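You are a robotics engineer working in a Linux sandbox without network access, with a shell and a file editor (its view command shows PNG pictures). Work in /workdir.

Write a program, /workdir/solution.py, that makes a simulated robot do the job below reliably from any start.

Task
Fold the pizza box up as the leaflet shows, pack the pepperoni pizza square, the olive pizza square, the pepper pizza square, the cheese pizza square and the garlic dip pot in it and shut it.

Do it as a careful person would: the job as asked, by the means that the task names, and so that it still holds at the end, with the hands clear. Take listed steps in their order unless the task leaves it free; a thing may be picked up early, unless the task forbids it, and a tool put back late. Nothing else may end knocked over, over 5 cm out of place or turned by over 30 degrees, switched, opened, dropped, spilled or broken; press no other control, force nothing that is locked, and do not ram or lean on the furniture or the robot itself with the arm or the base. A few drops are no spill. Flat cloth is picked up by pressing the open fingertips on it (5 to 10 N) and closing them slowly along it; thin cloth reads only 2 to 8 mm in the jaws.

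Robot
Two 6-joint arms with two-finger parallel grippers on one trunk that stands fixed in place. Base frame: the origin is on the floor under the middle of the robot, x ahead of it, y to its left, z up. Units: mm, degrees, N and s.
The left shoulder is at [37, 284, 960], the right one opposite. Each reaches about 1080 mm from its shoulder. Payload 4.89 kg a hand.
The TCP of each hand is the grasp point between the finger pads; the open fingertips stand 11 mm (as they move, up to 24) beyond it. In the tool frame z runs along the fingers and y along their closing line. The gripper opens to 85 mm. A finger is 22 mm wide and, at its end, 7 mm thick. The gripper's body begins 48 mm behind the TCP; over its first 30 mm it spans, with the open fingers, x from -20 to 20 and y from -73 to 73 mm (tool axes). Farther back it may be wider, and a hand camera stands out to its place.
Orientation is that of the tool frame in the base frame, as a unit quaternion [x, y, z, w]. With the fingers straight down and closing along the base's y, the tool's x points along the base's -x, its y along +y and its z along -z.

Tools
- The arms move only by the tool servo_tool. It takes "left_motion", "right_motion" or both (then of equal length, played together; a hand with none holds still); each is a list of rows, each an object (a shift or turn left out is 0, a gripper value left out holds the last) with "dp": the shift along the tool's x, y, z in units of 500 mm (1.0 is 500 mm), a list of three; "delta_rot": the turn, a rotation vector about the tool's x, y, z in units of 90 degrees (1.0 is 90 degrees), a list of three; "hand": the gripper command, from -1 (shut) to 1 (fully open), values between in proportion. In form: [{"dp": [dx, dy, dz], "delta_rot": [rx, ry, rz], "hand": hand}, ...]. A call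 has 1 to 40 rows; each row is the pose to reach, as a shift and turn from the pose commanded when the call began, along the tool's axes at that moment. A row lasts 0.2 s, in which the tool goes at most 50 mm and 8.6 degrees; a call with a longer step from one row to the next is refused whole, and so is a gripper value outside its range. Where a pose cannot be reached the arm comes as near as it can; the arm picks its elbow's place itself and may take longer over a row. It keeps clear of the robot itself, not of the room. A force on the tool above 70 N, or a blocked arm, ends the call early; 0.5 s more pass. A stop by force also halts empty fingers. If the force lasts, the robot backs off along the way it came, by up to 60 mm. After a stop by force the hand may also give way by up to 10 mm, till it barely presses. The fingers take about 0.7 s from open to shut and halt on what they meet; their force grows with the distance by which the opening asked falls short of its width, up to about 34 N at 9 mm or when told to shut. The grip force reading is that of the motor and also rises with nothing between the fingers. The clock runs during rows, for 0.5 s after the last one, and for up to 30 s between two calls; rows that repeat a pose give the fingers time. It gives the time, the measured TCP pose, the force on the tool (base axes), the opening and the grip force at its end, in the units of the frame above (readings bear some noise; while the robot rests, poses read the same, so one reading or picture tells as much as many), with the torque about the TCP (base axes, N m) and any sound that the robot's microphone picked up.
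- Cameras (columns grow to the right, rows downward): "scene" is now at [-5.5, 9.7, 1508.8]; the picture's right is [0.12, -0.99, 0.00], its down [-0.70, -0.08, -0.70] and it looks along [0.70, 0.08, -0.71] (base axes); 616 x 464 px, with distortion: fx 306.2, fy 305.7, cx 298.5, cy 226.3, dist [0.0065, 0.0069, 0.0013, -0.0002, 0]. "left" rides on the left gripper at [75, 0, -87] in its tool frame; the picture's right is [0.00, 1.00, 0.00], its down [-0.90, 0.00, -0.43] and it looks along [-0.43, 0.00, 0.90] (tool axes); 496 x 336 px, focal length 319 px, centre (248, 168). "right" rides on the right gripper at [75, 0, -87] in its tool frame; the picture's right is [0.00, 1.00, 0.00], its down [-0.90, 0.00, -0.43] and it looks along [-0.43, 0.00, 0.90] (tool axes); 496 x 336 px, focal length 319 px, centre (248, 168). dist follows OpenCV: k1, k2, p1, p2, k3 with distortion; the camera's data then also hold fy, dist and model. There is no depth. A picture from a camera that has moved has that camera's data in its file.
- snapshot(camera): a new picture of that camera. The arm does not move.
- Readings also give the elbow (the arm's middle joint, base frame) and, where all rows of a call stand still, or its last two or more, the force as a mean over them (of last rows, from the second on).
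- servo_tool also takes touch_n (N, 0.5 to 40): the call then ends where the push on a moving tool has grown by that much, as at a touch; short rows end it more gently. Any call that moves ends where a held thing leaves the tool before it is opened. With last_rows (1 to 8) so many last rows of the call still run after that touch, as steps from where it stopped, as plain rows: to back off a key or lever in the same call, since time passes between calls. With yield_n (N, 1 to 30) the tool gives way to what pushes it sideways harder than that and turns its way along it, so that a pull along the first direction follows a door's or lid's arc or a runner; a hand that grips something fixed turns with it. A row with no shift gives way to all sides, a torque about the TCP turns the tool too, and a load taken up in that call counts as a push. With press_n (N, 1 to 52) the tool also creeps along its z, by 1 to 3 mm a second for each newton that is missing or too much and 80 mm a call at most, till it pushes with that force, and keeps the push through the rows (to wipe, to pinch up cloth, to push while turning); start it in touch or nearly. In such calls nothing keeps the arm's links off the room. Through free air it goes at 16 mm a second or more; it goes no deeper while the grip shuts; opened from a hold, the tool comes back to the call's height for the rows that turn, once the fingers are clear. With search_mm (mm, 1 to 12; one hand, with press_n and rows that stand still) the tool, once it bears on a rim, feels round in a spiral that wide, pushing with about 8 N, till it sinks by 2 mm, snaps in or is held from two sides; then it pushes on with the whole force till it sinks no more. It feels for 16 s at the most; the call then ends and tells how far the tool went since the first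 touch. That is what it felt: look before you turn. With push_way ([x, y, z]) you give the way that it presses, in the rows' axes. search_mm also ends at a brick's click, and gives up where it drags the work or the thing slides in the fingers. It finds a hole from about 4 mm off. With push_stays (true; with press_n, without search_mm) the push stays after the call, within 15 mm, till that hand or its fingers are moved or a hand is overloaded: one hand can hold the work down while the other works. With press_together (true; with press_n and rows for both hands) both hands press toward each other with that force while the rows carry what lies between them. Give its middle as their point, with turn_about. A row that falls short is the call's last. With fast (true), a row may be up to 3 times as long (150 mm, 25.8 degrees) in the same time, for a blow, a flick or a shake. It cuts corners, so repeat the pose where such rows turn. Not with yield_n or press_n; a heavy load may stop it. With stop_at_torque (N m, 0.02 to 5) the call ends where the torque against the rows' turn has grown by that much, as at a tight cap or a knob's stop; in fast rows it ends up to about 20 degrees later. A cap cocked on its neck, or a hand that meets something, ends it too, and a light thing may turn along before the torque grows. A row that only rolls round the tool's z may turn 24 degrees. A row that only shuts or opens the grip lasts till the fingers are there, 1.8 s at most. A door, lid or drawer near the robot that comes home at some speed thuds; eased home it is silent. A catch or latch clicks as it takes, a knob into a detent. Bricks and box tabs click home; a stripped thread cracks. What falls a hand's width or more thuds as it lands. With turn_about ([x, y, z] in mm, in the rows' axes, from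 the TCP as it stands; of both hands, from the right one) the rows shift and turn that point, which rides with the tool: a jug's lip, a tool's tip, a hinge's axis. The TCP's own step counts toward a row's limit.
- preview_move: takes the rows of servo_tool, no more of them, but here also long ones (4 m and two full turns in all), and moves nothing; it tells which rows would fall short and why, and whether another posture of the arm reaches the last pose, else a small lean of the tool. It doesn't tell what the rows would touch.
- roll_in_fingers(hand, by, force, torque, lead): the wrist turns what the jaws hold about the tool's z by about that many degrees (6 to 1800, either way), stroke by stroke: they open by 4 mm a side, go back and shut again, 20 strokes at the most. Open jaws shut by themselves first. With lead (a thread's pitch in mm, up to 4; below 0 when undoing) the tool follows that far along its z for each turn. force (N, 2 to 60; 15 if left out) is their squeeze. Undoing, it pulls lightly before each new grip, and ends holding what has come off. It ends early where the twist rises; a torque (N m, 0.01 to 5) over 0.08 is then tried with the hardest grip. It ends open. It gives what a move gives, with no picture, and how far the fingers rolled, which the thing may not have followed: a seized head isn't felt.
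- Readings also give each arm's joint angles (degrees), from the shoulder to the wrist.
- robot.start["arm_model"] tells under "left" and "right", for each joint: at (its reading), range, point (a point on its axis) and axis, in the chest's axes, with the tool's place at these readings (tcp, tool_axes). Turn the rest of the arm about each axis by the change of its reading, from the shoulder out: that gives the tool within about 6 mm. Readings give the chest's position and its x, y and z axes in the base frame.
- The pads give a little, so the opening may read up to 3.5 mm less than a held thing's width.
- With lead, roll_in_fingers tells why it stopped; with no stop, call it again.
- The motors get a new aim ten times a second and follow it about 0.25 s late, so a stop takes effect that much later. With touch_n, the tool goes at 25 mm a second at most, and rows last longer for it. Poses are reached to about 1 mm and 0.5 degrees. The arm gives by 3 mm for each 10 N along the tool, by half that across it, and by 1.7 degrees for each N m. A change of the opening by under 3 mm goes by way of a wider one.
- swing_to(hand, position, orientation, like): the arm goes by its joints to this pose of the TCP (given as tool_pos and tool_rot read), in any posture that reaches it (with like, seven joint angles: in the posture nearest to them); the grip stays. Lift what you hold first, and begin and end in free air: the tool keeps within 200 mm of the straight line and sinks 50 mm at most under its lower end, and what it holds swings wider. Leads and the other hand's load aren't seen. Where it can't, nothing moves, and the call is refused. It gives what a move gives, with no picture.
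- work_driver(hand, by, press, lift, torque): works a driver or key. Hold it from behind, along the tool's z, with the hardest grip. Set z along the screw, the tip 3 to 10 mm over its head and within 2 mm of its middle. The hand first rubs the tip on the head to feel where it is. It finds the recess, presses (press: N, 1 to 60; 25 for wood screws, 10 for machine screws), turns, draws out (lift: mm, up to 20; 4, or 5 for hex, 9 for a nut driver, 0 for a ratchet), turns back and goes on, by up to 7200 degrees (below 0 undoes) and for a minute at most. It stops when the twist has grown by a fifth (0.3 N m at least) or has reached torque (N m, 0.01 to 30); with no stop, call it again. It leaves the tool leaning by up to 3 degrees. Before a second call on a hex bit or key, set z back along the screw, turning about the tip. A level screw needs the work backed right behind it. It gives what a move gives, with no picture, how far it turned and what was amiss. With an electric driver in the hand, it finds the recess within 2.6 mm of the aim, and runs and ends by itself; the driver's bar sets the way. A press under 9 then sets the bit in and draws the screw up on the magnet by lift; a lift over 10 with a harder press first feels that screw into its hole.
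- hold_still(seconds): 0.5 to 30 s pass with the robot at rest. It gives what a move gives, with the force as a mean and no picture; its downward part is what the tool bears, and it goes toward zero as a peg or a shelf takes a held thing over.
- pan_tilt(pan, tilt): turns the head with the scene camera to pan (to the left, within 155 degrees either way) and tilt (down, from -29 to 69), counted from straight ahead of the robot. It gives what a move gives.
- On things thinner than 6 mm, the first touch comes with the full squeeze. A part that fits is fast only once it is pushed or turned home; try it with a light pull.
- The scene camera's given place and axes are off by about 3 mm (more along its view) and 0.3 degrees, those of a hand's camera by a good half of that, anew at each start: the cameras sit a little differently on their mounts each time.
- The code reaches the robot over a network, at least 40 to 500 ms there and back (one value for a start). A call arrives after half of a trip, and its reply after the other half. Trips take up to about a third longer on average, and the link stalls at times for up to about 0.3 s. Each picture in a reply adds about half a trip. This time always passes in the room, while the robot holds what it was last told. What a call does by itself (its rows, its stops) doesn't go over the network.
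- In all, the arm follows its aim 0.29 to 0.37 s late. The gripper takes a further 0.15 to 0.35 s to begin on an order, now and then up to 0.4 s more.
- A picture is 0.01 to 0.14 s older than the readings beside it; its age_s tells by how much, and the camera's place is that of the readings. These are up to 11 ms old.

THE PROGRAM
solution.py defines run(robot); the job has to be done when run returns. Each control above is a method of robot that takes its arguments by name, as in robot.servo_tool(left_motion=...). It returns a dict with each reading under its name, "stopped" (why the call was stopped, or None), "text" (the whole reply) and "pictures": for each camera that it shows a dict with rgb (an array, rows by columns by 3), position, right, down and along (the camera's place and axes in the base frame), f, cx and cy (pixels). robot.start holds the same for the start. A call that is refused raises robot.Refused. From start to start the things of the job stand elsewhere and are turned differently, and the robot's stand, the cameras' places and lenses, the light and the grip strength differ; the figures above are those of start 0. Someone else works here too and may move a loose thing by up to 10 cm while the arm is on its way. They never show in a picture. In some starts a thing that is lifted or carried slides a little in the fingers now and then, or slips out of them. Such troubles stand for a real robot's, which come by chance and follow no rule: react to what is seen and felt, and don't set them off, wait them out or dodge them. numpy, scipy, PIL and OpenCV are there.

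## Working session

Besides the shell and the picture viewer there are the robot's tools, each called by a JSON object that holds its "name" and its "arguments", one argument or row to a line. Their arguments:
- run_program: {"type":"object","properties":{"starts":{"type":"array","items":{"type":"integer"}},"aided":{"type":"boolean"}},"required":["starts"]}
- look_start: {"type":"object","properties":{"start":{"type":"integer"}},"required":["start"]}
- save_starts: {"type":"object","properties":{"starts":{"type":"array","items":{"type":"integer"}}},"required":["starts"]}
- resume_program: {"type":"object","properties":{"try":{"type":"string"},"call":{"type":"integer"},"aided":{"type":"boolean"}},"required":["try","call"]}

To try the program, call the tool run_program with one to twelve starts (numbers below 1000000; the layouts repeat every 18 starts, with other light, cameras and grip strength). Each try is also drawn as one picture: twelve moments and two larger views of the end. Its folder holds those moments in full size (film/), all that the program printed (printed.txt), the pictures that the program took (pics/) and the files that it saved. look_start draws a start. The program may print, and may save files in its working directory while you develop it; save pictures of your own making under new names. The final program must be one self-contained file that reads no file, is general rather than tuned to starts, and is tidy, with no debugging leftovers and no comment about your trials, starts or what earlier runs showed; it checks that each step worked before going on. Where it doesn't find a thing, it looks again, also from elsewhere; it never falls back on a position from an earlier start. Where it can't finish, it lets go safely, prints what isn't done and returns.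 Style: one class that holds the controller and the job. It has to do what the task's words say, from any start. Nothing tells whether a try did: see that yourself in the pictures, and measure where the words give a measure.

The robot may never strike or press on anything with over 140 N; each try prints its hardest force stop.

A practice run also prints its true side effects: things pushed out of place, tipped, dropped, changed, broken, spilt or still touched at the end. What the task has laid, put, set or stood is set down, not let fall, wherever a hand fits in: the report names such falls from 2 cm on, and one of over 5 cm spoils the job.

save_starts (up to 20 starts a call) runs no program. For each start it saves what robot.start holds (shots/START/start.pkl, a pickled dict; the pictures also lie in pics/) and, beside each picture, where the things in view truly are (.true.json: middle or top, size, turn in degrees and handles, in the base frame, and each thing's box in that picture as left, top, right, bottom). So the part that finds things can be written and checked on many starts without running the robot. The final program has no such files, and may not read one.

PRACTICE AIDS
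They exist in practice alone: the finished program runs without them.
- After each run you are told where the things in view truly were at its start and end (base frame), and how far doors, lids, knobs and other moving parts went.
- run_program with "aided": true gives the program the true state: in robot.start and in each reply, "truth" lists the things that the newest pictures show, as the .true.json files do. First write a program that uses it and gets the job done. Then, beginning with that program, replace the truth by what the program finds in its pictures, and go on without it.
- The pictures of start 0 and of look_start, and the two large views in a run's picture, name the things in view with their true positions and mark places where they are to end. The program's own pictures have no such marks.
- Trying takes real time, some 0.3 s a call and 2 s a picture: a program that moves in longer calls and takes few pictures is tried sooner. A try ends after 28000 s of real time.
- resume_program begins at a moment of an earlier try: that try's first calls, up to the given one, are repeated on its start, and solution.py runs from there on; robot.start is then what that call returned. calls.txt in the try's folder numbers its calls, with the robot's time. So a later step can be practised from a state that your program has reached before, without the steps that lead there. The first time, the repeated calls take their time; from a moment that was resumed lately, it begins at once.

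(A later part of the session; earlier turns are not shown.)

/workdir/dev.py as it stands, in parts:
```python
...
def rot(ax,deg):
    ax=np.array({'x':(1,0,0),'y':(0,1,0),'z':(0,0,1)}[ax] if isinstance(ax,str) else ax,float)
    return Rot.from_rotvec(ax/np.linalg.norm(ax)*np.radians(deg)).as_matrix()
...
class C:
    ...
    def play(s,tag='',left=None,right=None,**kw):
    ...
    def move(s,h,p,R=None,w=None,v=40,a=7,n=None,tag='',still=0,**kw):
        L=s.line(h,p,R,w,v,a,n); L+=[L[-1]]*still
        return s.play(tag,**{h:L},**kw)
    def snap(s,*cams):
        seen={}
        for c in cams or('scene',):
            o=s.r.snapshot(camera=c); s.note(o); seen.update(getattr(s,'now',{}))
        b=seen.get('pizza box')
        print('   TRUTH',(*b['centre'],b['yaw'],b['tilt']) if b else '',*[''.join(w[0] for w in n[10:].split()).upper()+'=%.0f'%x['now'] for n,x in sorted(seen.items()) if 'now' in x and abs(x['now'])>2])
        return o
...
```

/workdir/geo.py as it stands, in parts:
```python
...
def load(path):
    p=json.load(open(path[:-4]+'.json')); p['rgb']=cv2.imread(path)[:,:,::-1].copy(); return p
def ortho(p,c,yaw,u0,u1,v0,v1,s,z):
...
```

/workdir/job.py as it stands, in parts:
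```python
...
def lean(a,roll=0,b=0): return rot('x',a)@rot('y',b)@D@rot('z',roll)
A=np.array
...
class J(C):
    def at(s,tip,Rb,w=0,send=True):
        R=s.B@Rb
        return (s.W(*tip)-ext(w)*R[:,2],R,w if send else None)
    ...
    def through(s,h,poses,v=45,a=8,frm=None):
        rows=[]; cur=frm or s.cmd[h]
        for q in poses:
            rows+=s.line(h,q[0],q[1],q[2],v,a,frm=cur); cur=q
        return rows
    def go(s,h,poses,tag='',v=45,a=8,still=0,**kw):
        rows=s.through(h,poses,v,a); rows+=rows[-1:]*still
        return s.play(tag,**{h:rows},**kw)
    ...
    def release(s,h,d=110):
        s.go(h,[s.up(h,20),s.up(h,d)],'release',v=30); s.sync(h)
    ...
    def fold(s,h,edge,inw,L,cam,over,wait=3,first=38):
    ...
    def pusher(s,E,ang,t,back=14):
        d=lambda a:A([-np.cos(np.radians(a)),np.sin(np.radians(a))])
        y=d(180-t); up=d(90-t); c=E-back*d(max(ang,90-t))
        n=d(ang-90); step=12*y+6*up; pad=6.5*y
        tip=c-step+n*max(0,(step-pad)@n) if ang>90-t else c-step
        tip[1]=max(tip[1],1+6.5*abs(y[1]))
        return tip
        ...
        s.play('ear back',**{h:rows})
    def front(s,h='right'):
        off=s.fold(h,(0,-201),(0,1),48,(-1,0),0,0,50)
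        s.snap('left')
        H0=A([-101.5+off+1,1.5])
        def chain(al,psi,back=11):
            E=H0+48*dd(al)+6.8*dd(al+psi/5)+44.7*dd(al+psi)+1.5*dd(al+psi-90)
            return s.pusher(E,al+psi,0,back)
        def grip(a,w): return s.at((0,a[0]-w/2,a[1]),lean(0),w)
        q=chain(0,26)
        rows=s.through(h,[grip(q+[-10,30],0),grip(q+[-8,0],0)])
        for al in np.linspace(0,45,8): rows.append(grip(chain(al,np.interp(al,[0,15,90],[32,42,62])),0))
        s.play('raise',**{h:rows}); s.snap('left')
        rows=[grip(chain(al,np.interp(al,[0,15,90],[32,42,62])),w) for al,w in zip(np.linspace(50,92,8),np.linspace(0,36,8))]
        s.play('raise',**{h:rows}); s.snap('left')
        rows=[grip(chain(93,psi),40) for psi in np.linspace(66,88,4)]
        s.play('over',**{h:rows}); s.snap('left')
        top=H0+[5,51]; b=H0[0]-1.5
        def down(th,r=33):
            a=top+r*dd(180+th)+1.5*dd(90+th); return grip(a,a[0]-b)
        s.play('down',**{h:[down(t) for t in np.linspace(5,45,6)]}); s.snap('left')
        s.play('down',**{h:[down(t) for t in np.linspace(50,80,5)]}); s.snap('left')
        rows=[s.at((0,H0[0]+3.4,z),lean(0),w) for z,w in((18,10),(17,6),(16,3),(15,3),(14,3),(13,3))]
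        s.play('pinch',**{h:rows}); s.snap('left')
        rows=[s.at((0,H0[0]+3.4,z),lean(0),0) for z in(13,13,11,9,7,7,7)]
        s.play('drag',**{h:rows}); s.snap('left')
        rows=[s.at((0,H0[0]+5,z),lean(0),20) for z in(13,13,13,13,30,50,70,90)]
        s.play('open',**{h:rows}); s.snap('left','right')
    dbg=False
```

{"name": "resume_program", "arguments": {
  "try": "024_start7",
  "call": 63,
  "aided": true
}}

```text
start 7: the program ran to its end; ended at 197 s after 23 calls; force stops 0; side effects: pizza box is still touched; picture: runs/025_start7/film.png
truly, at the start (base frame, mm): pizza box middle [740.0, 178.0, 741.0], turned 5.0 degrees; pepperoni pizza square middle [740.0, -124.0, 754.0], turned -89.0 degrees; pizza box inside top [739.0, 180.0, 743.0], turned 5.0 degrees; olive pizza square middle [738.0, -212.0, 754.0], turned -94.0 degrees; pepper pizza square middle [840.0, -127.0, 754.0], turned -96.0 degrees; cheese pizza square middle [837.0, -215.0, 754.0], turned -90.0 degrees; garlic dip pot middle [936.0, -174.0, 754.0], turned -92.0 degrees; pizza box left side middle [619.0, 168.0, 741.0], turned to 0.0 degrees (shut 90.0, open 0.0); pizza box left back ear middle [609.0, 293.0, 741.0], turned to 0.0 degrees (shut 90.0, open 0.0); pizza box left front ear middle [630.0, 41.0, 741.0], turned to -0.0 degrees (shut 90.0, open 0.0); pizza box back wall middle [729.0, 303.0, 741.0], turned to -0.0 degrees (shut 90.0, open 0.0); pizza box front wall middle [750.0, 53.0, 741.0], turned to -0.0 degrees (shut 90.0, open 0.0); pizza box wall top middle [752.0, 25.0, 741.0], turned to 0.0 degrees (shut 90.0, open 0.0); pizza box left lid wing middle [608.0, 417.0, 741.0], turned to 0.0 degrees (shut 90.0, open 0.0); pizza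 box inner wall middle [755.0, -1.0, 741.0], turned to 0.0 degrees (shut 90.0, open 0.0); pizza box lid middle [719.0, 423.0, 741.0], turned to 0.0 degrees (shut 90.0, open 0.0)
truly, at the end (base frame, mm): pizza box middle [739.0, 180.0, 741.0], turned 5.0 degrees; pepperoni pizza square middle [740.0, -124.0, 754.0], turned -89.0 degrees; pizza box inside top [739.0, 182.0, 743.0], turned 5.0 degrees; pepper pizza square middle [840.0, -127.0, 754.0], turned -96.0 degrees; garlic dip pot middle [936.0, -174.0, 754.0], turned -92.0 degrees; pizza box back wall middle [727.0, 305.0, 741.0], turned to 0.2 degrees (shut 90.0, open 0.0); pizza box right back ear middle [803.0, 284.0, 769.0], turned to 91.4 degrees (shut 90.0, open 0.0); pizza box left back ear middle [658.0, 271.0, 768.0], turned to 90.0 degrees (shut 90.0, open 0.0); pizza box left front ear middle [679.0, 76.0, 769.0], turned to 90.5 degrees (shut 90.0, open 0.0); pizza box right front ear middle [819.0, 89.0, 769.0], turned to 89.9 degrees (shut 90.0, open 0.0); pizza box right side middle [839.0, 189.0, 765.0], turned to 82.7 degrees (shut 90.0, open 0.0); pizza box left side middle [641.0, 170.0, 765.0], turned to 83.8 degrees (shut 90.0, open 0.0); pizza box front wall middle [751.0, 55.0, 741.0], turned to -0.0 degrees (shut 90.0, open 0.0); pizza box wall top middle [754.0, 27.0, 742.0], turned to 5.3 degrees (shut 90.0, open 0.0); pizza box inner wall middle [756.0, 1.0, 746.0], turned to 5.1 degrees (shut 90.0, open 0.0); pizza box lid middle [716.0, 425.0, 742.0], turned to -0.1 degrees (shut 90.0, open 0.0)
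truly, parts that move: pizza box left side turns from 90 (shut) to 0 (open) degrees: 0 at the start, 0 to 89 on the way, 83.8 at the end; pizza box left back ear turns from 90 (shut) to 0 (open) degrees: 0 at the start, 0 to 90 on the way, 90 at the end; pizza box left front ear turns from 90 (shut) to 0 (open) degrees: -0 at the start, -0 to 163.6 on the way, 90.5 at the end; pizza box back wall turns from 90 (shut) to 0 (open) degrees: -0 at the start, -0 to 0.2 on the way, 0.2 at the end; pizza box front wall turns from 90 (shut) to 0 (open) degrees: -0 at the start, -0 to 0.3 on the way, -0 at the end; pizza box wall top turns from 90 (shut) to 0 (open) degrees: 0 at the start, 0 to 23.7 on the way, 5.3 at the end; pizza box left lid wing turns from 90 (shut) to 0 (open) degrees: 0 at the start, 0 to 0 on the way, 0 at the end; pizza box inner wall turns from 90 (shut) to 0 (open) degrees: 0 at the start, 0 to 23.4 on the way, 5.1 at the end
159 to edge r at[  -1.1 -188.    30.4] e[-1.1 -2.1  0.6] F[-0.8  0.3 -1. ] w50 oF[ 0.  -3.2 25.5] 
161 table r at[   0.6 -186.2   23.3] e[ 0.6 -0.3  8.5] F[1.9 0.  1.9] w50 oF[-0.7 -2.  25.1] TOUCH
163 edge r at[   0.9 -176.8   22.9] e[0.6 4.4 0.9] F[ -1.1 -10.7   1.7] w52 oF[-0.6  1.3 25.4] 
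167 lift r at[   1.5 -160.    59.1] e[ 0.4 -2.   3.6] F[  0.7 -10.6   5.9] w52 oF[ 0.5  3.5 25.2] 
   off 0.1 f 11.3
169 off r at[   1.7 -190.9   51.3] e[ 0.6  2.3 -0.2] F[ 0.4 -0.3 -0.1] w50 oF[-0.9  4.3 26.4] 
   TRUTH (739.0, 180.0, 741.0, 5.0, 0) IW=7 LBE=90 LFE=90 LS=84 RBE=91 RS=83 WT=7
173 raise r at[  -0.5 -146.5   93.6] e[-0.5  2.3  0.9] F[0.8 0.6 0.5] w0 oF[-1.5  4.4 25.6] 
   TRUTH (739.0, 180.0, 741.0, 5.0, 0) IW=5 LBE=90 LFE=90 RBE=91 RFE=90 RS=83 WT=5
176 raise r at[ -0.2 -99.8  91.3] e[-0.2 -1.1 -0.4] F[-0.3  0.5  0. ] w36 oF[-0.5  3.7 25.9] 
   TRUTH (739.0, 180.0, 741.0, 5.0, 0) LBE=90 LFE=90 LS=84 RBE=91 RFE=90 RS=83 WT=5
179 over r at[  0.1 -93.4  79. ] e[ 0.1  0.3 -0.1] F[-0.  -0.5 -1.1] w40 oF[-0.7  4.  25.5] 
   TRUTH (739.0, 180.0, 741.0, 5.0, 0) IW=5 LBE=90 LFE=90 RBE=91 RFE=90 RS=83 WT=5
182 down r at[  0.1 -86.   54.4] e[0.1 0.4 0.9] F[1.3 0.1 0.1] w30 oF[-0.4  2.4 25.7] 
   TRUTH (739.0, 180.0, 741.0, 5.0, 0) IW=5 LBE=90 LFE=90 RBE=91 RFE=90 RS=83 WT=5
185 down r at[ -1.  -96.3  44.8] e[-1.  -1.3  0.3] F[ 0.3 -0.2  0. ] w14 oF[-0.1  1.7 25.4] 
   TRUTH (739.0, 180.0, 741.0, 5.0, 0) IW=5 LBE=90 LFE=90 RBE=91 RFE=90 RS=83 WT=5
189 pinch r at[ -0.2 -97.4  36.3] e[-0.2 -0.4 -0.8] F[0.2 0.1 0.5] w10 oF[-0.5  1.1 25.2] 
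   TRUTH (739.0, 180.0, 741.0, 5.0, 0) IW=5 LBE=90 LFE=90 RBE=91 RFE=90 RS=83 WT=5
192 drag r at[  1.1 -97.7  30.2] e[ 1.1 -0.7 -0.8] F[ 0.8  0.5 -0.5] w0 oF[-0.3  1.6 25.5] 
   TRUTH (739.0, 180.0, 741.0, 5.0, 0) IW=5 LBE=90 LFE=90 RBE=91 RFE=90 RS=83 WT=5
195 open r at[ -0.2 -96.4 114. ] e[-0.2 -1.1 -0. ] F[ 0.8  0.  -0.1] w20 oF[ 0.2  1.5 25. ] 
   TRUTH (739.0, 180.0, 741.0, 5.0, 0) LBE=90 LFE=90 LS=84 RBE=91 RFE=90 RS=83 WT=5
```

```bash
cd /workdir && python3 - <<'E'
s=open('job.py').read()
i=s.index('    def front('); j=s.index("        rows=[s.at((0,H0[0]+3.4,z),lean(0),w)")
new='''    def front(s,h='right'):
        off=s.fold(h,(0,-201),(0,1),48,(-1,0),0,0,68)
        s.snap('left')
        H0=A([-101.5+off+1,1.5])
        def face(al,psi,r): return H0+48*dd(al)+6.8*dd(al+psi/2)+r*dd(al+psi)+1.5*dd(al+psi-90)
        def chain(al,psi): return s.pusher(face(al,psi,44.7),al+psi,0,np.interp(al+psi,[110,180],[11,4]))
        def grip(a,w): return s.at((0,a[0]-w/2,a[1]),lean(0),w)
        PS=lambda al:np.interp(al,[0,5,20,45,65,92],[22,31,45,55,65,78])
        q=chain(0,20)
        rows=s.through(h,[grip(q+[-8,30],0),grip(q+[-6,1.5],0)])+[grip(q+[-2,1.5],0)]
        for al in (0,2,5,10,17,24,31,38,45): rows.append(grip(chain(al,PS(al)),0))
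        s.play('raise',**{h:rows}); s.snap('left')
        rows=[grip(chain(al,PS(al)),w) for al,w in zip(np.linspace(50,92,8),np.linspace(0,36,8))]
        rows+=[grip(chain(93,psi),38) for psi in (82,87)]
        s.play('raise',**{h:rows}); s.snap('left')
        b=H0[0]-1
        def down(psi):
            a=face(92,psi,np.interp(psi,[90,170],[28.5,32])); return grip(a,a[0]-b)
        s.play('down',**{h:[down(t) for t in np.linspace(95,135,6)]}); s.snap('left')
        s.play('down',**{h:[down(t) for t in np.linspace(140,168,5)]}); s.snap('left')
'''
open('job.py','w').write(s[:i]+new+s[j:])
E
```

```text
(no output)
```

{"name": "resume_program", "arguments": {
  "try": "024_start7",
  "call": 63,
  "aided": true
}}

```text
start 7: the program ran to its end; ended at 196 s after 21 calls; force stops 0; side effects: pizza box is still touched; picture: runs/026_start7/film.png
truly, at the start (base frame, mm): pizza box middle [740.0, 178.0, 741.0], turned 5.0 degrees; pepperoni pizza square middle [740.0, -124.0, 754.0], turned -89.0 degrees; pizza box inside top [739.0, 180.0, 743.0], turned 5.0 degrees; olive pizza square middle [738.0, -212.0, 754.0], turned -94.0 degrees; pepper pizza square middle [840.0, -127.0, 754.0], turned -96.0 degrees; cheese pizza square middle [837.0, -215.0, 754.0], turned -90.0 degrees; garlic dip pot middle [936.0, -174.0, 754.0], turned -92.0 degrees; pizza box left side middle [619.0, 168.0, 741.0], turned to 0.0 degrees (shut 90.0, open 0.0); pizza box left back ear middle [609.0, 293.0, 741.0], turned to 0.0 degrees (shut 90.0, open 0.0); pizza box left front ear middle [630.0, 41.0, 741.0], turned to -0.0 degrees (shut 90.0, open 0.0); pizza box back wall middle [729.0, 303.0, 741.0], turned to -0.0 degrees (shut 90.0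, open 0.0); pizza box front wall middle [750.0, 53.0, 741.0], turned to -0.0 degrees (shut 90.0, open 0.0); pizza box wall top middle [752.0, 25.0, 741.0], turned to 0.0 degrees (shut 90.0, open 0.0); pizza box left lid wing middle [608.0, 417.0, 741.0], turned to 0.0 degrees (shut 90.0, open 0.0); pizza box inner wall middle [755.0, -1.0, 741.0], turned to 0.0 degrees (shut 90.0, open 0.0); pizza box lid middle [719.0, 423.0, 741.0], turned to 0.0 degrees (shut 90.0, open 0.0)
truly, at the end (base frame, mm): pizza box middle [739.0, 180.0, 741.0], turned 5.0 degrees; pepperoni pizza square middle [740.0, -124.0, 754.0], turned -89.0 degrees; pizza box inside top [739.0, 182.0, 743.0], turned 5.0 degrees; pepper pizza square middle [840.0, -127.0, 754.0], turned -96.0 degrees; garlic dip pot middle [936.0, -174.0, 754.0], turned -92.0 degrees; pizza box inner wall middle [749.0, 70.0, 797.0], turned to 69.4 degrees (shut 90.0, open 0.0); pizza box back wall middle [727.0, 305.0, 742.0], turned to 0.3 degrees (shut 90.0, open 0.0); pizza box wall top middle [751.0, 49.0, 783.0], turned to 32.1 degrees (shut 90.0, open 0.0); pizza box right back ear middle [802.0, 284.0, 768.0], turned to 91.3 degrees (shut 90.0, open 0.0); pizza box left back ear middle [658.0, 271.0, 768.0], turned to 90.0 degrees (shut 90.0, open 0.0); pizza box front wall middle [750.0, 64.0, 761.0], turned to 51.9 degrees (shut 90.0, open 0.0); pizza box right side middle [837.0, 189.0, 766.0], turned to 84.1 degrees (shut 90.0, open 0.0); pizza box left side middle [641.0, 171.0, 766.0], turned to 84.9 degrees (shut 90.0, open 0.0); pizza box lid middle [716.0, 425.0, 742.0], turned to -0.3 degrees (shut 90.0, open 0.0); pizza box right lid wing middle [826.0, 439.0, 742.0], turned to -0.0 degrees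 (shut 90.0, open 0.0); pizza box left lid wing middle [605.0, 418.0, 742.0], turned to 0.0 degrees (shut 90.0, open 0.0)
truly, parts that move: pizza box left side turns from 90 (shut) to 0 (open) degrees: 0 at the start, 0 to 84.9 on the way, 84.9 at the end; pizza box left back ear turns from 90 (shut) to 0 (open) degrees: 0 at the start, 0 to 90 on the way, 90 at the end; pizza box left front ear turns from 90 (shut) to 0 (open) degrees: -0 at the start, -0 to 93.1 on the way, 89.2 at the end; pizza box back wall turns from 90 (shut) to 0 (open) degrees: -0 at the start, -0 to 0.3 on the way, 0.3 at the end; pizza box front wall turns from 90 (shut) to 0 (open) degrees: -0 at the start, -0.1 to 90.7 on the way, 51.9 at the end; pizza box wall top turns from 90 (shut) to 0 (open) degrees: 0 at the start, 0 to 60.3 on the way, 32.1 at the end; pizza box left lid wing turns from 90 (shut) to 0 (open) degrees: 0 at the start, 0 to 0 on the way, 0 at the end; pizza box inner wall turns from 90 (shut) to 0 (open) degrees: 0 at the start, 0 to 122.6 on the way, 69.4 at the end
158 to edge r at[  -0.6 -187.4   31.2] e[-0.6 -1.5  1.4] F[ 0.6 -0.1  0.2] w49 oF[-1.6 -3.1 24.6] 
160 table r at[   0.8 -185.9   23.5] e[0.8 0.  8.7] F[ 1.3 -0.4  0.6] w50 oF[-0.9 -2.7 24.5] TOUCH
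162 edge r at[   1.5 -176.7   23.1] e[0.9 4.1 0.5] F[  0.  -11.1   0.6] w52 oF[-0.3  0.7 25.6] 
167 lift r at[   1.9 -147.8   67.4] e[ 0.4 -1.3  5.1] F[-3.8 -8.2  8.9] w52 oF[-0.3  2.5 24.5] 
   off 0.2 f 11.3
169 off r at[   2.6 -193.3   57.1] e[ 1.1  1.3 -1.2] F[-0.2 -0.8 -1.1] w50 oF[-1.8  3.7 24.8] 
   TRUTH (739.0, 180.0, 741.0, 5.0, 0) IW=17 LBE=90 LS=84 RBE=91 RFE=90 RS=83 WT=7
173 raise r at[  -0.2 -142.3   95.5] e[-0.2  1.6  2.1] F[-1.1 -3.   1.6] w0 oF[-0.5  3.3 26.2] 
   TRUTH (739.0, 180.0, 741.0, 5.0, 0) FW=29 IW=47 LBE=90 LFE=90 RBE=91 RFE=90 RS=83 WT=26
178 raise r at[ -0.6 -82.4  79.8] e[-0.6  0.8  1.6] F[-1.1 -0.8  3.2] w38 oF[-0.6  2.8 25.1] 
   TRUTH (739.0, 180.0, 741.0, 5.0, 0) FW=86 IW=64 LBE=90 LFE=90 RBE=91 RFE=90 RS=83 WT=29
181 down r at[ -0.6 -85.   61.8] e[-0.6  0.9  7.9] F[-1.9 -5.5 10.7] w31 oF[ 0.7  3.5 24.7] 
   TRUTH (739.0, 180.0, 741.0, 5.0, 0) FW=91 IW=97 LBE=90 LFE=93 RBE=91 RFE=92 RS=83 WT=27
184 down r at[ -0.4 -89.1  56.4] e[-0.4  4.  13.5] F[-1.5  1.8 21.9] w25 oF[ 0.7  4.1 23.9] 
   TRUTH (739.0, 180.0, 741.0, 5.0, 0) FW=89 IW=113 LBE=90 LFE=90 RBE=91 RFE=90 RS=85 WT=29
188 pinch r at[ -0.3 -96.   45.9] e[-0.3  0.9  8.8] F[-2.8 -2.4 15.6] w10 oF[ 0.9  3.  25.4] 
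   TRUTH (739.0, 180.0, 741.0, 5.0, 0) FW=91 IW=121 LBE=90 LFE=90 RBE=91 RFE=90 RS=88 WT=58
191 drag r at[  0.2 -96.2  43.9] e[ 0.2  0.7 12.9] F[-5.1 -5.8 22.1] w9 oF[ 1.5  3.7 23.7] 
   TRUTH (739.0, 180.0, 741.0, 5.0, 0) FW=90 IW=119 LBE=90 LFE=90 RBE=91 RFE=90 RS=88 WT=60
194 open r at[ -0.7 -93.5 115.1] e[-0.7  1.8  1.1] F[-0.4  0.5  0.5] w21 oF[-0.6  2.3 26.1] 
   TRUTH (739.0, 180.0, 741.0, 5.0, 0) FW=52 IW=69 LBE=90 LFE=89 LS=85 RBE=91 RFE=89 RS=84 WT=32
```

```bash
cd /workdir && tail -22 runs/026_start7/calls.txt | tr '\n' ';' && cat > solution.py <<'E'
import sys; sys.path.insert(0,'/workdir')
from job import *
def run(robot):
    c=J(robot); c.c=A([739,180,740.]); c.B=rot('z',5)
    p,R=c.cmd['right']
    c.play('ease',right=[(p,R,7)]*6)
    c.release('left',70)
    Rb=lean(0,90,28)
    c.go('left',[c.at((80,-60,95),Rb),c.at((80,-97,75),Rb)],'over')
    c.snap('left','scene')
    c.go('left',[c.at((80,-97,45),Rb)],'touch',v=4,touch_n=5)
    for n in (15,30,45):
        p,R=c.cmd['left']
        c.move('left',p,n=3,still=5,press_n=n,push_stays=True,push_way=list(R.T@[0,0,-1]),tag='press')
        c.snap('left')
    p,R=c.cmd['right']
    c.play('pinch',right=[(p,R,0)]*6); c.snap('left')
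    c.play('open',right=[(p,R,24)]*4); c.snap('left')
    c.release('left',70); c.release('right',80)
    c.snap('left','right')
E
```

```text
63 156.0 s snapshot;64 158.1 s servo_tool;65 159.9 s servo_tool;66 162.4 s servo_tool;67 167.4 s servo_tool;68 169.0 s servo_tool;69 169.5 s snapshot;70 173.1 s servo_tool;71 173.6 s snapshot;72 178.2 s servo_tool;73 178.7 s snapshot;74 181.1 s servo_tool;75 181.7 s snapshot;76 184.0 s servo_tool;77 184.5 s snapshot;78 187.7 s servo_tool;79 188.2 s snapshot;80 190.9 s servo_tool;81 191.4 s snapshot;82 194.4 s servo_tool;83 194.9 s snapshot;84 195.7 s snapshot;
```

{"name": "resume_program", "arguments": {
  "try": "026_start7",
  "call": 79,
  "aided": true
}}

```text
start 7: the program ran to its end; ended at 221 s after 20 calls; force stops 0; side effects: pizza box front is still touched; pizza box inner is still touched; pizza box right side is still touched; picture: runs/027_start7/film.png
truly, at the start (base frame, mm): pizza box middle [740.0, 178.0, 741.0], turned 5.0 degrees; pepperoni pizza square middle [740.0, -124.0, 754.0], turned -89.0 degrees; pizza box inside top [739.0, 180.0, 743.0], turned 5.0 degrees; olive pizza square middle [738.0, -212.0, 754.0], turned -94.0 degrees; pepper pizza square middle [840.0, -127.0, 754.0], turned -96.0 degrees; cheese pizza square middle [837.0, -215.0, 754.0], turned -90.0 degrees; garlic dip pot middle [936.0, -174.0, 754.0], turned -92.0 degrees; pizza box left side middle [619.0, 168.0, 741.0], turned to 0.0 degrees (shut 90.0, open 0.0); pizza box left back ear middle [609.0, 293.0, 741.0], turned to 0.0 degrees (shut 90.0, open 0.0); pizza box left front ear middle [630.0, 41.0, 741.0], turned to -0.0 degrees (shut 90.0, open 0.0); pizza box back wall middle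 [729.0, 303.0, 741.0], turned to -0.0 degrees (shut 90.0, open 0.0); pizza box front wall middle [750.0, 53.0, 741.0], turned to -0.0 degrees (shut 90.0, open 0.0); pizza box wall top middle [752.0, 25.0, 741.0], turned to 0.0 degrees (shut 90.0, open 0.0); pizza box left lid wing middle [608.0, 417.0, 741.0], turned to 0.0 degrees (shut 90.0, open 0.0); pizza box inner wall middle [755.0, -1.0, 741.0], turned to 0.0 degrees (shut 90.0, open 0.0); pizza box lid middle [719.0, 423.0, 741.0], turned to 0.0 degrees (shut 90.0, open 0.0)
truly, at the end (base frame, mm): pizza box middle [738.0, 168.0, 793.0], turned 5.0 degrees; pepperoni pizza square middle [740.0, -124.0, 754.0], turned -89.0 degrees; pizza box inside top [738.0, 170.0, 795.0], turned 5.0 degrees; pepper pizza square middle [840.0, -127.0, 754.0], turned -96.0 degrees; garlic dip pot middle [936.0, -174.0, 754.0], turned -92.0 degrees; pizza box wall top middle [756.0, 78.0, 858.0], turned to 45.2 degrees (shut 90.0, open 0.0); pizza box inner wall middle [752.0, 90.0, 839.0], turned to 102.1 degrees (shut 90.0, open 0.0); pizza box front wall middle [752.0, 72.0, 833.0], turned to 87.8 degrees (shut 90.0, open 0.0); pizza box right side middle [838.0, 180.0, 801.0], turned to 87.0 degrees (shut 90.0, open 0.0); pizza box left side middle [646.0, 165.0, 832.0], turned to 87.0 degrees (shut 90.0, open 0.0); pizza box right back ear middle [801.0, 274.0, 792.0], turned to 91.2 degrees (shut 90.0, open 0.0); leaflet middle [1067.0, 223.0, 873.0], turned -87.0 degrees; baking tray middle [836.0, -171.0, 744.0], turned -92.0 degrees; pizza box left lid wing middle [605.0, 406.0, 784.0], turned to 0.0 degrees (shut 90.0, open 0.0); pizza box lid flap middle [704.0, 527.0, 759.0], turned to 0.1 degrees (shut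 90.0, open 0.0)
truly, parts that move: pizza box left side turns from 90 (shut) to 0 (open) degrees: 0 at the start, 0 to 88 on the way, 87 at the end; pizza box left back ear turns from 90 (shut) to 0 (open) degrees: 0 at the start, 0 to 90 on the way, 90 at the end; pizza box left front ear turns from 90 (shut) to 0 (open) degrees: -0 at the start, -0 to 93.1 on the way, 89.4 at the end; pizza box back wall turns from 90 (shut) to 0 (open) degrees: -0 at the start, -0.2 to 0.2 on the way, -0.2 at the end; pizza box front wall turns from 90 (shut) to 0 (open) degrees: -0 at the start, -0.1 to 90.7 on the way, 87.8 at the end; pizza box wall top turns from 90 (shut) to 0 (open) degrees: 0 at the start, 0 to 60 on the way, 45.2 at the end; pizza box left lid wing turns from 90 (shut) to 0 (open) degrees: 0 at the start, 0 to 0 on the way, 0 at the end; pizza box inner wall turns from 90 (shut) to 0 (open) degrees: 0 at the start, 0 to 122.6 on the way, 102.1 at the end
192 ease r at[ -0.3 -98.2  45.5] e[ 0.   0.  -0.2] F[-2.2  0.5  1.3] w9 oF[ 0.3  3.  24.9] 
193 release l at[ 1.1 51.9 85.7] e[  0.2  -1.8 -12.7] F[-0.4 -1.   1.8] w0 oF[ 0.2 -0.4  2.3] 
196 over l at[ 81.  -47.1 116.4] e[-10.3  49.9  20.2] F[0.  0.1 0.3] w0 oF[-0.7 -0.6  2. ]  left hand out of reach, approached as far as the arm can: row 5 (row 5: joint 3 at its end (1 is at the shoulder); short by 15.0 mm and 4.0 degrees)
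   TRUTH (740.0, 181.0, 742.0, 5.0, 0) FW=90 IW=120 LBE=90 LFE=90 LS=88 RFE=90 RS=88 WT=60
199 touch l at[ 80.5 -58.9 104.2] e[-10.8  38.1  38. ] F[ 0.   0.3 -0.2] w0 oF[0.4 1.1 2.5]  left hand out of reach, approached as far as the arm can: row 5 (row 5: joint 3 at its end (1 is at the shoulder); short by 5.0 mm and 0.0 degrees)
202 press l at[ 83.2 -60.6  55.9] e[ -8.   36.4 -10.3] F[-0.  -0.5  0.5] w0 oF[-0.6  0.6  2.4] 
   TRUTH (740.0, 180.0, 742.0, 5.0, 0) FW=90 IW=120 LFE=90 LS=88 RFE=90 RS=88 WT=60
205 press l at[ 84.6 -62.5  43.9] e[  1.4  -2.  -11.9] F[-16.5   4.5  29.2] w0 oF[8.3 1.7 4. ] 
   TRUTH (742.0, 181.0, 745.0, 5.0, 2) FW=90 IW=120 LFE=90 LS=88 RFE=90 RS=88 WT=60
209 press l at[ 85.8 -63.2  41.2] e[-0.   0.1  4.5] F[-22.2   5.1  45.6] w0 oF[11.7  1.6  7. ] 
   TRUTH (743.0, 181.0, 747.0, 5.0, 4) FW=90 IW=120 LFE=90 LS=88 RFE=90 RS=88 WT=60
212 pinch r at[  3.5 -98.5  50.5] e[ 3.8 -0.3  4.8] F[12.1  1.6  6.1] w9 oF[-19.    3.8  44.7] 
   TRUTH (744.0, 180.0, 747.0, 5.0, 3) FW=90 IW=120 LFE=90 LS=88 RFE=90 RS=88 WT=60
216 open r at[  4.9 -98.4  53. ] e[ 5.2 -0.3  7.3] F[-0.1  2.3  1.9] w24 oF[ 1.6 -1.7 43. ] 
   TRUTH (745.0, 180.0, 754.0, 5.0, 8) FW=90 IW=114 LFE=90 LS=88 RFE=90 RS=87 WT=52
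218 release l at[ 84.3 -61.9  86.9] e[ -2.9   2.3 -12.8] F[-0.2  0.2  1.1] w0 oF[ 0.2 -0.9 -0.4] 
220 release r at[  1.3 -97.9 116.5] e[ 1.5  0.3 -9.2] F[ 0.2 -0.4  0. ] w25 oF[-0.2 -0.1  0.5] 
   TRUTH (738.0, 168.0, 793.0, 5.0, 13) FW=88 IW=102 LFE=89 LS=87 L=3 RFE=89 RS=87 WT=45
```

```bash
cd /workdir && python3 - <<'E'
import pickle,json
s=pickle.load(open('shots/7/start.pkl','rb'))
print(json.dumps(s['arm_model'],default=lambda x:x.tolist())[:2600])
s=open('job.py').read()
i=s.index("        rows=[s.at((0,H0[0]+3.4,z),lean(0),w)"); j=s.index('    dbg=False')
new='''        vc=H0[0]+3.4
        rows=[s.at((0,vc,z),lean(0,180),w) for z,w in((22,10),(24,7),(25,7),(25,7))]
        rows+=s.through(h,[s.at((10,vc,28),lean(0,180,-48),7)],a=6,frm=rows[-1])
        s.play('lean',**{h:rows}); s.snap('left')
        for n in (20,35,48):
            p,R=s.cmd[h]
            s.move(h,p,n=3,still=5,press_n=n,push_stays=True,push_way=list(R.T@[0,0,-1]),tag='press')
            s.snap('left')
        p,R=s.cmd[h]
        s.play('pinch',**{h:[(p,R,0)]*6}); s.snap('left')
        s.play('open',**{h:[(p,R,24)]*4}); s.snap('left')
        s.play('open',**{h:[(p+[0,0,25],R,24)]*2+[(p+[0,0,25],R,50)]*3+[(p+[0,0,z],R,50) for z in (50,80)]}); s.snap('left','right')
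'''
s=s[:i]+new+s[j:]
s=s.replace("(0,1),48,(-1,0),0,0,68)","(0,1),48,(1,0),0,0,68)").replace("a[1]),lean(0),w)","a[1]),lean(0,180),w)")
open('job.py','w').write(s)
open('solution.py','w').write('''import sys; sys.path.insert(0,'/workdir')
from job import *
def run(robot):
    c=J(robot); c.c=A([739,178,740.]); c.B=rot('z',5)
    c.go('right',[c.at((0,-215,90),lean(0,r)) for r in (-90,-180)])
    print(c.last['right_joint angles'])
    c.front()
''')
E
```

```text
{"left": {"at": [10.13, 14.23, 0.0, 98.68, 112.91, 90.0, 10.13], "range": [[-170.0, 170.0], [-95.0, 112.0], [0.0, 0.0], [2.0, 164.0], [-66.0, 273.0], [-170.0, 170.0], [-175.0, 175.0]], "point": [[60.0, 420.0, 0.0], [35.7, 284.1, 0.0], [35.7, 284.1, 0.0], [161.6, 394.7, 412.0], [517.1, 331.2, 259.4], [494.7, 206.2, 259.4], [593.2, 188.6, 159.4]], "axis": [[0.0, 0.0, -1.0], [0.1759, 0.9844, 0.0], [0.0, 0.0, 0.0], [0.1759, 0.9844, 0.0], [-0.1759, -0.9844, 0.0], [0.9844, -0.1759, 0.0], [0.0, 0.0001, 1.0]], "slides": [false, false, false, false, false, false, false], "tcp": [593.2, 188.6, 17.3], "tool_axes": [[-1.0, 0.0, 0.0], [0.0, 1.0, -0.0001], [0.0, -0.0001, -1.0]]}, "right": {"at": [6.47, -2.63, 0.0, 102.0, 99.39, 89.98, 6.48], "range": [[-170.0, 170.0], [-95.0, 112.0], [0.0, 0.0], [2.0, 164.0], [-66.0, 273.0], [-170.0, 170.0], [-175.0, 175.0]], "point": [[60.0, -420.0, 0.0], [44.4, -282.9, 0.0], [44.4, -282.9, 0.0], [39.8, -415.2, 424.6], [424.2, -371.7, 360.8], [409.8, -245.5, 360.8], [509.2, -234.1, 260.8]], "axis": [[0.0, 0.0, 1.0], [-0.1127, 0.9936, 0.0], [0.0, 0.0, 0.0], [-0.1127, 0.9936, 0.0], [0.1127, -0.9936, 0.0], [-0.9936, -0.1127, -0.0003], [0.0003, 0.0004, -1.0]], "slides": [false, false, false, false, false, false, false], "tcp": [509.3, -234.1, 118.7], "tool_axes": [[-1.0, 0.0001, -0.0003], [0.0001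, 1.0, 0.0004], [0.0003, 0.0004, -1.0]]}}
```

{"name": "resume_program", "arguments": {
  "try": "024_start7",
  "call": 63,
  "aided": true
}}

```text
start 7: the program ran to its end; ended at 217 s after 30 calls; force stops 0; side effects: pizza box is still touched; picture: runs/028_start7/film.png
truly, at the start (base frame, mm): pizza box middle [740.0, 178.0, 741.0], turned 5.0 degrees; pepperoni pizza square middle [740.0, -124.0, 754.0], turned -89.0 degrees; pizza box inside top [739.0, 180.0, 743.0], turned 5.0 degrees; olive pizza square middle [738.0, -212.0, 754.0], turned -94.0 degrees; pepper pizza square middle [840.0, -127.0, 754.0], turned -96.0 degrees; cheese pizza square middle [837.0, -215.0, 754.0], turned -90.0 degrees; garlic dip pot middle [936.0, -174.0, 754.0], turned -92.0 degrees; pizza box left side middle [619.0, 168.0, 741.0], turned to 0.0 degrees (shut 90.0, open 0.0); pizza box left back ear middle [609.0, 293.0, 741.0], turned to 0.0 degrees (shut 90.0, open 0.0); pizza box left front ear middle [630.0, 41.0, 741.0], turned to -0.0 degrees (shut 90.0, open 0.0); pizza box back wall middle [729.0, 303.0, 741.0], turned to -0.0 degrees (shut 90.0, open 0.0); pizza box front wall middle [750.0, 53.0, 741.0], turned to -0.0 degrees (shut 90.0, open 0.0); pizza box wall top middle [752.0, 25.0, 741.0], turned to 0.0 degrees (shut 90.0, open 0.0); pizza box left lid wing middle [608.0, 417.0, 741.0], turned to 0.0 degrees (shut 90.0, open 0.0); pizza box inner wall middle [755.0, -1.0, 741.0], turned to 0.0 degrees (shut 90.0, open 0.0); pizza box lid middle [719.0, 423.0, 741.0], turned to 0.0 degrees (shut 90.0, open 0.0)
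truly, at the end (base frame, mm): pizza box middle [741.0, 179.0, 741.0], turned 6.0 degrees; pizza box inside top [741.0, 181.0, 743.0], turned 6.0 degrees; pepper pizza square middle [840.0, -127.0, 754.0], turned -96.0 degrees; garlic dip pot middle [936.0, -174.0, 754.0], turned -92.0 degrees; pizza box wall top middle [752.0, 81.0, 790.0], turned to 82.7 degrees (shut 90.0, open 0.0); pizza box inner wall middle [751.0, 85.0, 767.0], turned to 96.4 degrees (shut 90.0, open 0.0); pizza box front wall middle [752.0, 78.0, 766.0], turned to 89.4 degrees (shut 90.0, open 0.0); pizza box back wall middle [727.0, 304.0, 742.0], turned to 0.2 degrees (shut 90.0, open 0.0); pizza box right back ear middle [800.0, 284.0, 766.0], turned to 91.3 degrees (shut 90.0, open 0.0); pizza box left back ear middle [661.0, 269.0, 766.0], turned to 90.0 degrees (shut 90.0, open 0.0); pizza box right side middle [837.0, 190.0, 766.0], turned to 88.9 degrees (shut 90.0, open 0.0); pizza box left side middle [645.0, 169.0, 766.0], turned to 88.9 degrees (shut 90.0, open 0.0); pizza box lid middle [714.0, 424.0, 742.0], turned to -0.2 degrees (shut 90.0, open 0.0); pizza box right lid wing middle [824.0, 439.0, 742.0], turned to -0.0 degrees (shut 90.0, open 0.0); pizza box left lid wing middle [604.0, 415.0, 742.0], turned to 0.0 degrees (shut 90.0, open 0.0); baking tray middle [836.0, -171.0, 744.0], turned -92.0 degrees
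truly, parts that move: pizza box left side turns from 90 (shut) to 0 (open) degrees: 0 at the start, 0 to 88.9 on the way, 88.9 at the end; pizza box left back ear turns from 90 (shut) to 0 (open) degrees: 0 at the start, 0 to 90 on the way, 90 at the end; pizza box left front ear turns from 90 (shut) to 0 (open) degrees: -0 at the start, -0 to 92.9 on the way, 89.6 at the end; pizza box back wall turns from 90 (shut) to 0 (open) degrees: -0 at the start, -0 to 0.2 on the way, 0.2 at the end; pizza box front wall turns from 90 (shut) to 0 (open) degrees: -0 at the start, -0.1 to 90.7 on the way, 89.4 at the end; pizza box wall top turns from 90 (shut) to 0 (open) degrees: 0 at the start, 0 to 84.2 on the way, 82.7 at the end; pizza box left lid wing turns from 90 (shut) to 0 (open) degrees: 0 at the start, 0 to 0 on the way, 0 at the end; pizza box inner wall turns from 90 (shut) to 0 (open) degrees: 0 at the start, 0 to 120.7 on the way, 96.4 at the end
8.7] F[ 0.4 -0.1  1.3] w50 oF[-0.  -1.3 25.5] TOUCH
168 edge r at[   0.1 -176.9   23.1] e[-0.9  3.5  0.7] F[-0.1 -9.9  2.3] w52 oF[-0.9  0.4 24.3] 
173 lift r at[  -0.6 -146.1   68.3] e[-0.7  0.4  6.5] F[-0.3 -7.3  8.1] w51 oF[-0.1  4.3 24.5] 
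   off -0.1 f 10.2
175 off r at[  -0.6 -191.2   60.3] e[-0.7  3.3  2.5] F[0.3 1.2 0. ] w50 oF[-0.1  4.7 25.3] 
   TRUTH (739.0, 180.0, 741.0, 5.0, 0) IW=20 LBE=90 LFE=90 LS=84 RBE=91 RS=83 WT=6
179 raise r at[   2.5 -146.2   91.6] e[ 2.5 -2.  -1.8] F[ 1.1 -3.1  0.8] w0 oF[ 0.1  4.4 25.5] 
   TRUTH (739.0, 180.0, 741.0, 5.0, 0) FW=35 IW=48 LBE=90 LFE=90 RBE=91 RFE=90 RS=83 WT=21
184 raise r at[  0.5 -82.6  78.1] e[ 0.5  0.9 -0.1] F[-1.4 -0.5  4.4] w38 oF[-0.6  3.8 25.2] 
   TRUTH (739.0, 180.0, 741.0, 5.0, 0) FW=91 IW=63 LBE=90 LFE=93 RBE=91 RFE=92 RS=83 WT=26
187 down r at[  0.6 -84.9  60.2] e[0.6 1.2 6.3] F[-1.3 -1.8 13.8] w33 oF[-0.6  3.5 23.9] 
   TRUTH (739.0, 180.0, 741.0, 5.0, 0) FW=91 IW=104 LBE=90 LFE=92 RBE=91 RFE=92 RS=84 WT=25
190 down r at[  0.7 -91.   56.8] e[ 0.7  2.3 13.9] F[-3.4  1.3 28. ] w22 oF[ 0.3  4.7 23.4] 
   TRUTH (739.0, 180.0, 741.0, 5.0, 0) FW=89 IW=113 LBE=90 LFE=90 RBE=91 RFE=90 RS=86 WT=36
194 lean r at[-11.5 -97.   43. ] e[-3.5  0.2 -1.2] F[-8.2 -0.9  5.5] w10 oF[ 3.2  1.2 24.1] 
   TRUTH (741.0, 179.0, 741.0, 6.0, 0) FW=90 IW=120 LBE=90 LFE=90 RBE=91 RFE=90 RS=88 WT=58
197 press r at[ -8.7 -97.1  30.4] e[ -0.7   0.1 -13.8] F[ 0.2  0.3 15.3] w9 oF[ 3.3  0.5 24.8] 
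   TRUTH (741.0, 179.0, 741.0, 6.0, 0) FW=90 IW=119 LBE=90 LFE=90 RBE=91 RFE=90 RS=88 WT=60
201 press r at[ -8.8 -97.2  27.2] e[-1.2 -0.   0.1] F[-2.9 -2.7 35.3] w10 oF[ 3.5  1.1 24.7]  heard: click, click
   TRUTH (741.0, 179.0, 741.0, 6.0, 0) FW=90 IW=100 LBE=90 LFE=90 RBE=91 RFE=90 RS=89 WT=81
204 press r at[ -8.7 -97.2  26.8] e[-3.2 -0.4  7.5] F[-2.9 -3.9 48.2] w10 oF[ 3.9  1.1 24.6] 
   TRUTH (741.0, 179.0, 741.0, 6.0, 0) FW=90 IW=97 LBE=90 LFE=90 RBE=91 RFE=90 RS=89 WT=84
208 pinch r at[ -8.7 -97.2  26.7] e[-4.3 -0.6 10.6] F[-4.8 -4.5 47.1] w10 oF[ 3.6  1.1 24.2] 
   TRUTH (741.0, 179.0, 741.0, 6.0, 0) FW=90 IW=96 LBE=90 LFE=90 RBE=91 RFE=90 RS=89 WT=84
212 open r at[ -8.7 -97.4  27.5] e[-4.3 -0.8 11.4] F[-0.6  0.7  2.5] w24 oF[ 2.   1.1 24.3] 
   TRUTH (741.0, 179.0, 741.0, 6.0, 0) FW=89 IW=96 LBE=90 LFE=90 RBE=91 RFE=90 RS=89 WT=83
216 open r at[ -9.8 -96.8  81.8] e[ -5.4  -0.2 -14.3] F[0.7 0.4 0.4] w50 oF[ 2.2  1.1 24.4] 
   TRUTH (741.0, 179.0, 741.0, 6.0, 0) FW=89 IW=96 LBE=90 LFE=90 LS=89 RBE=91 RFE=90 RS=89 WT=83
```

```bash
cd /workdir
tail -4 runs/028_start7/calls.txt; python3 - <<'E'
import json,glob,numpy as np,cv2
from geo import *
ims=[]
for k in range(18):
    T={}
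    for f in glob.glob(f'shots/{k}/pics/*.true.json'):
        for t in json.load(open(f))['things']: T[t['name']]=t
    b=T.get('pizza box',{}); tr=T.get('baking tray',{}); lf=T.get('leaflet',{})
    print(k,b.get('centre'),b.get('yaw'),tr.get('centre'),tr.get('yaw'),lf.get('centre'),lf.get('yaw'))
    p=load(glob.glob(f'shots/{k}/pics/*scene.png')[0])
    im=ortho(p,(0,0),0,250,1350,-650,850,.22,740)[:,:,::-1].copy()
    for x,y in((60,420),(60,-420)): cv2.circle(im,(int((850-y)*.22),int((1350-x)*.22)),int(926*.22),(0,255,0) if y>0 else (0,0,255),1)
    cv2.putText(im,str(k),(4,14),0,.5,(0,255,255),1); ims.append(im)
ims+=[ims[0]*0]*2
cv2.imwrite('v/a.png',np.vstack([np.hstack(ims[i:i+5]) for i in range(0,20,5)]))
E
ls v pics | head -50
```

```text
90 212.4 s snapshot
91 215.7 s servo_tool
92 216.2 s snapshot
93 217.0 s snapshot
0 [799.0, 186.0, 741.0] 12.0 [760.0, -149.0, 744.0] 87.0 None None
1 [809.0, 215.0, 741.0] -11.0 [768.0, -147.0, 744.0] 95.0 None None
2 [758.0, 248.0, 741.0] 24.0 None None None None
3 [806.0, 244.0, 741.0] 15.0 None None None None
4 [733.0, 188.0, 741.0] -7.0 [483.0, -63.0, 744.0] 37.0 None None
5 [746.0, 267.0, 741.0] -51.0 [519.0, -87.0, 744.0] -132.0 None None
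6 [739.0, 264.0, 741.0] 5.0 [801.0, -121.0, 744.0] -103.0 None None
7 [740.0, 178.0, 741.0] 5.0 None None None None
8 [755.0, 176.0, 741.0] 23.0 [788.0, -156.0, 744.0] -92.0 None None
9 [787.0, 197.0, 741.0] 32.0 [791.0, -127.0, 744.0] 84.0 None None
10 [717.0, 258.0, 741.0] 2.0 None None None None
11 [786.0, 144.0, 741.0] -6.0 None None None None
12 [702.0, 178.0, 741.0] -35.0 [584.0, -117.0, 744.0] 53.0 None None
13 [794.0, 83.0, 741.0] 18.0 [850.0, -246.0, 744.0] 93.0 None None
14 [816.0, 113.0, 741.0] 37.0 None None None None
15 [799.0, 319.0, 741.0] 21.0 [811.0, -67.0, 744.0] -92.0 None None
16 [824.0, 221.0, 741.0] 23.0 [849.0, -116.0, 744.0] -83.0 None None
17 [779.0, 205.0, 741.0] -13.0 None None None None
pics:

v:
a.png
all0.png
all1.png
b.png
c.png
s0.png
```

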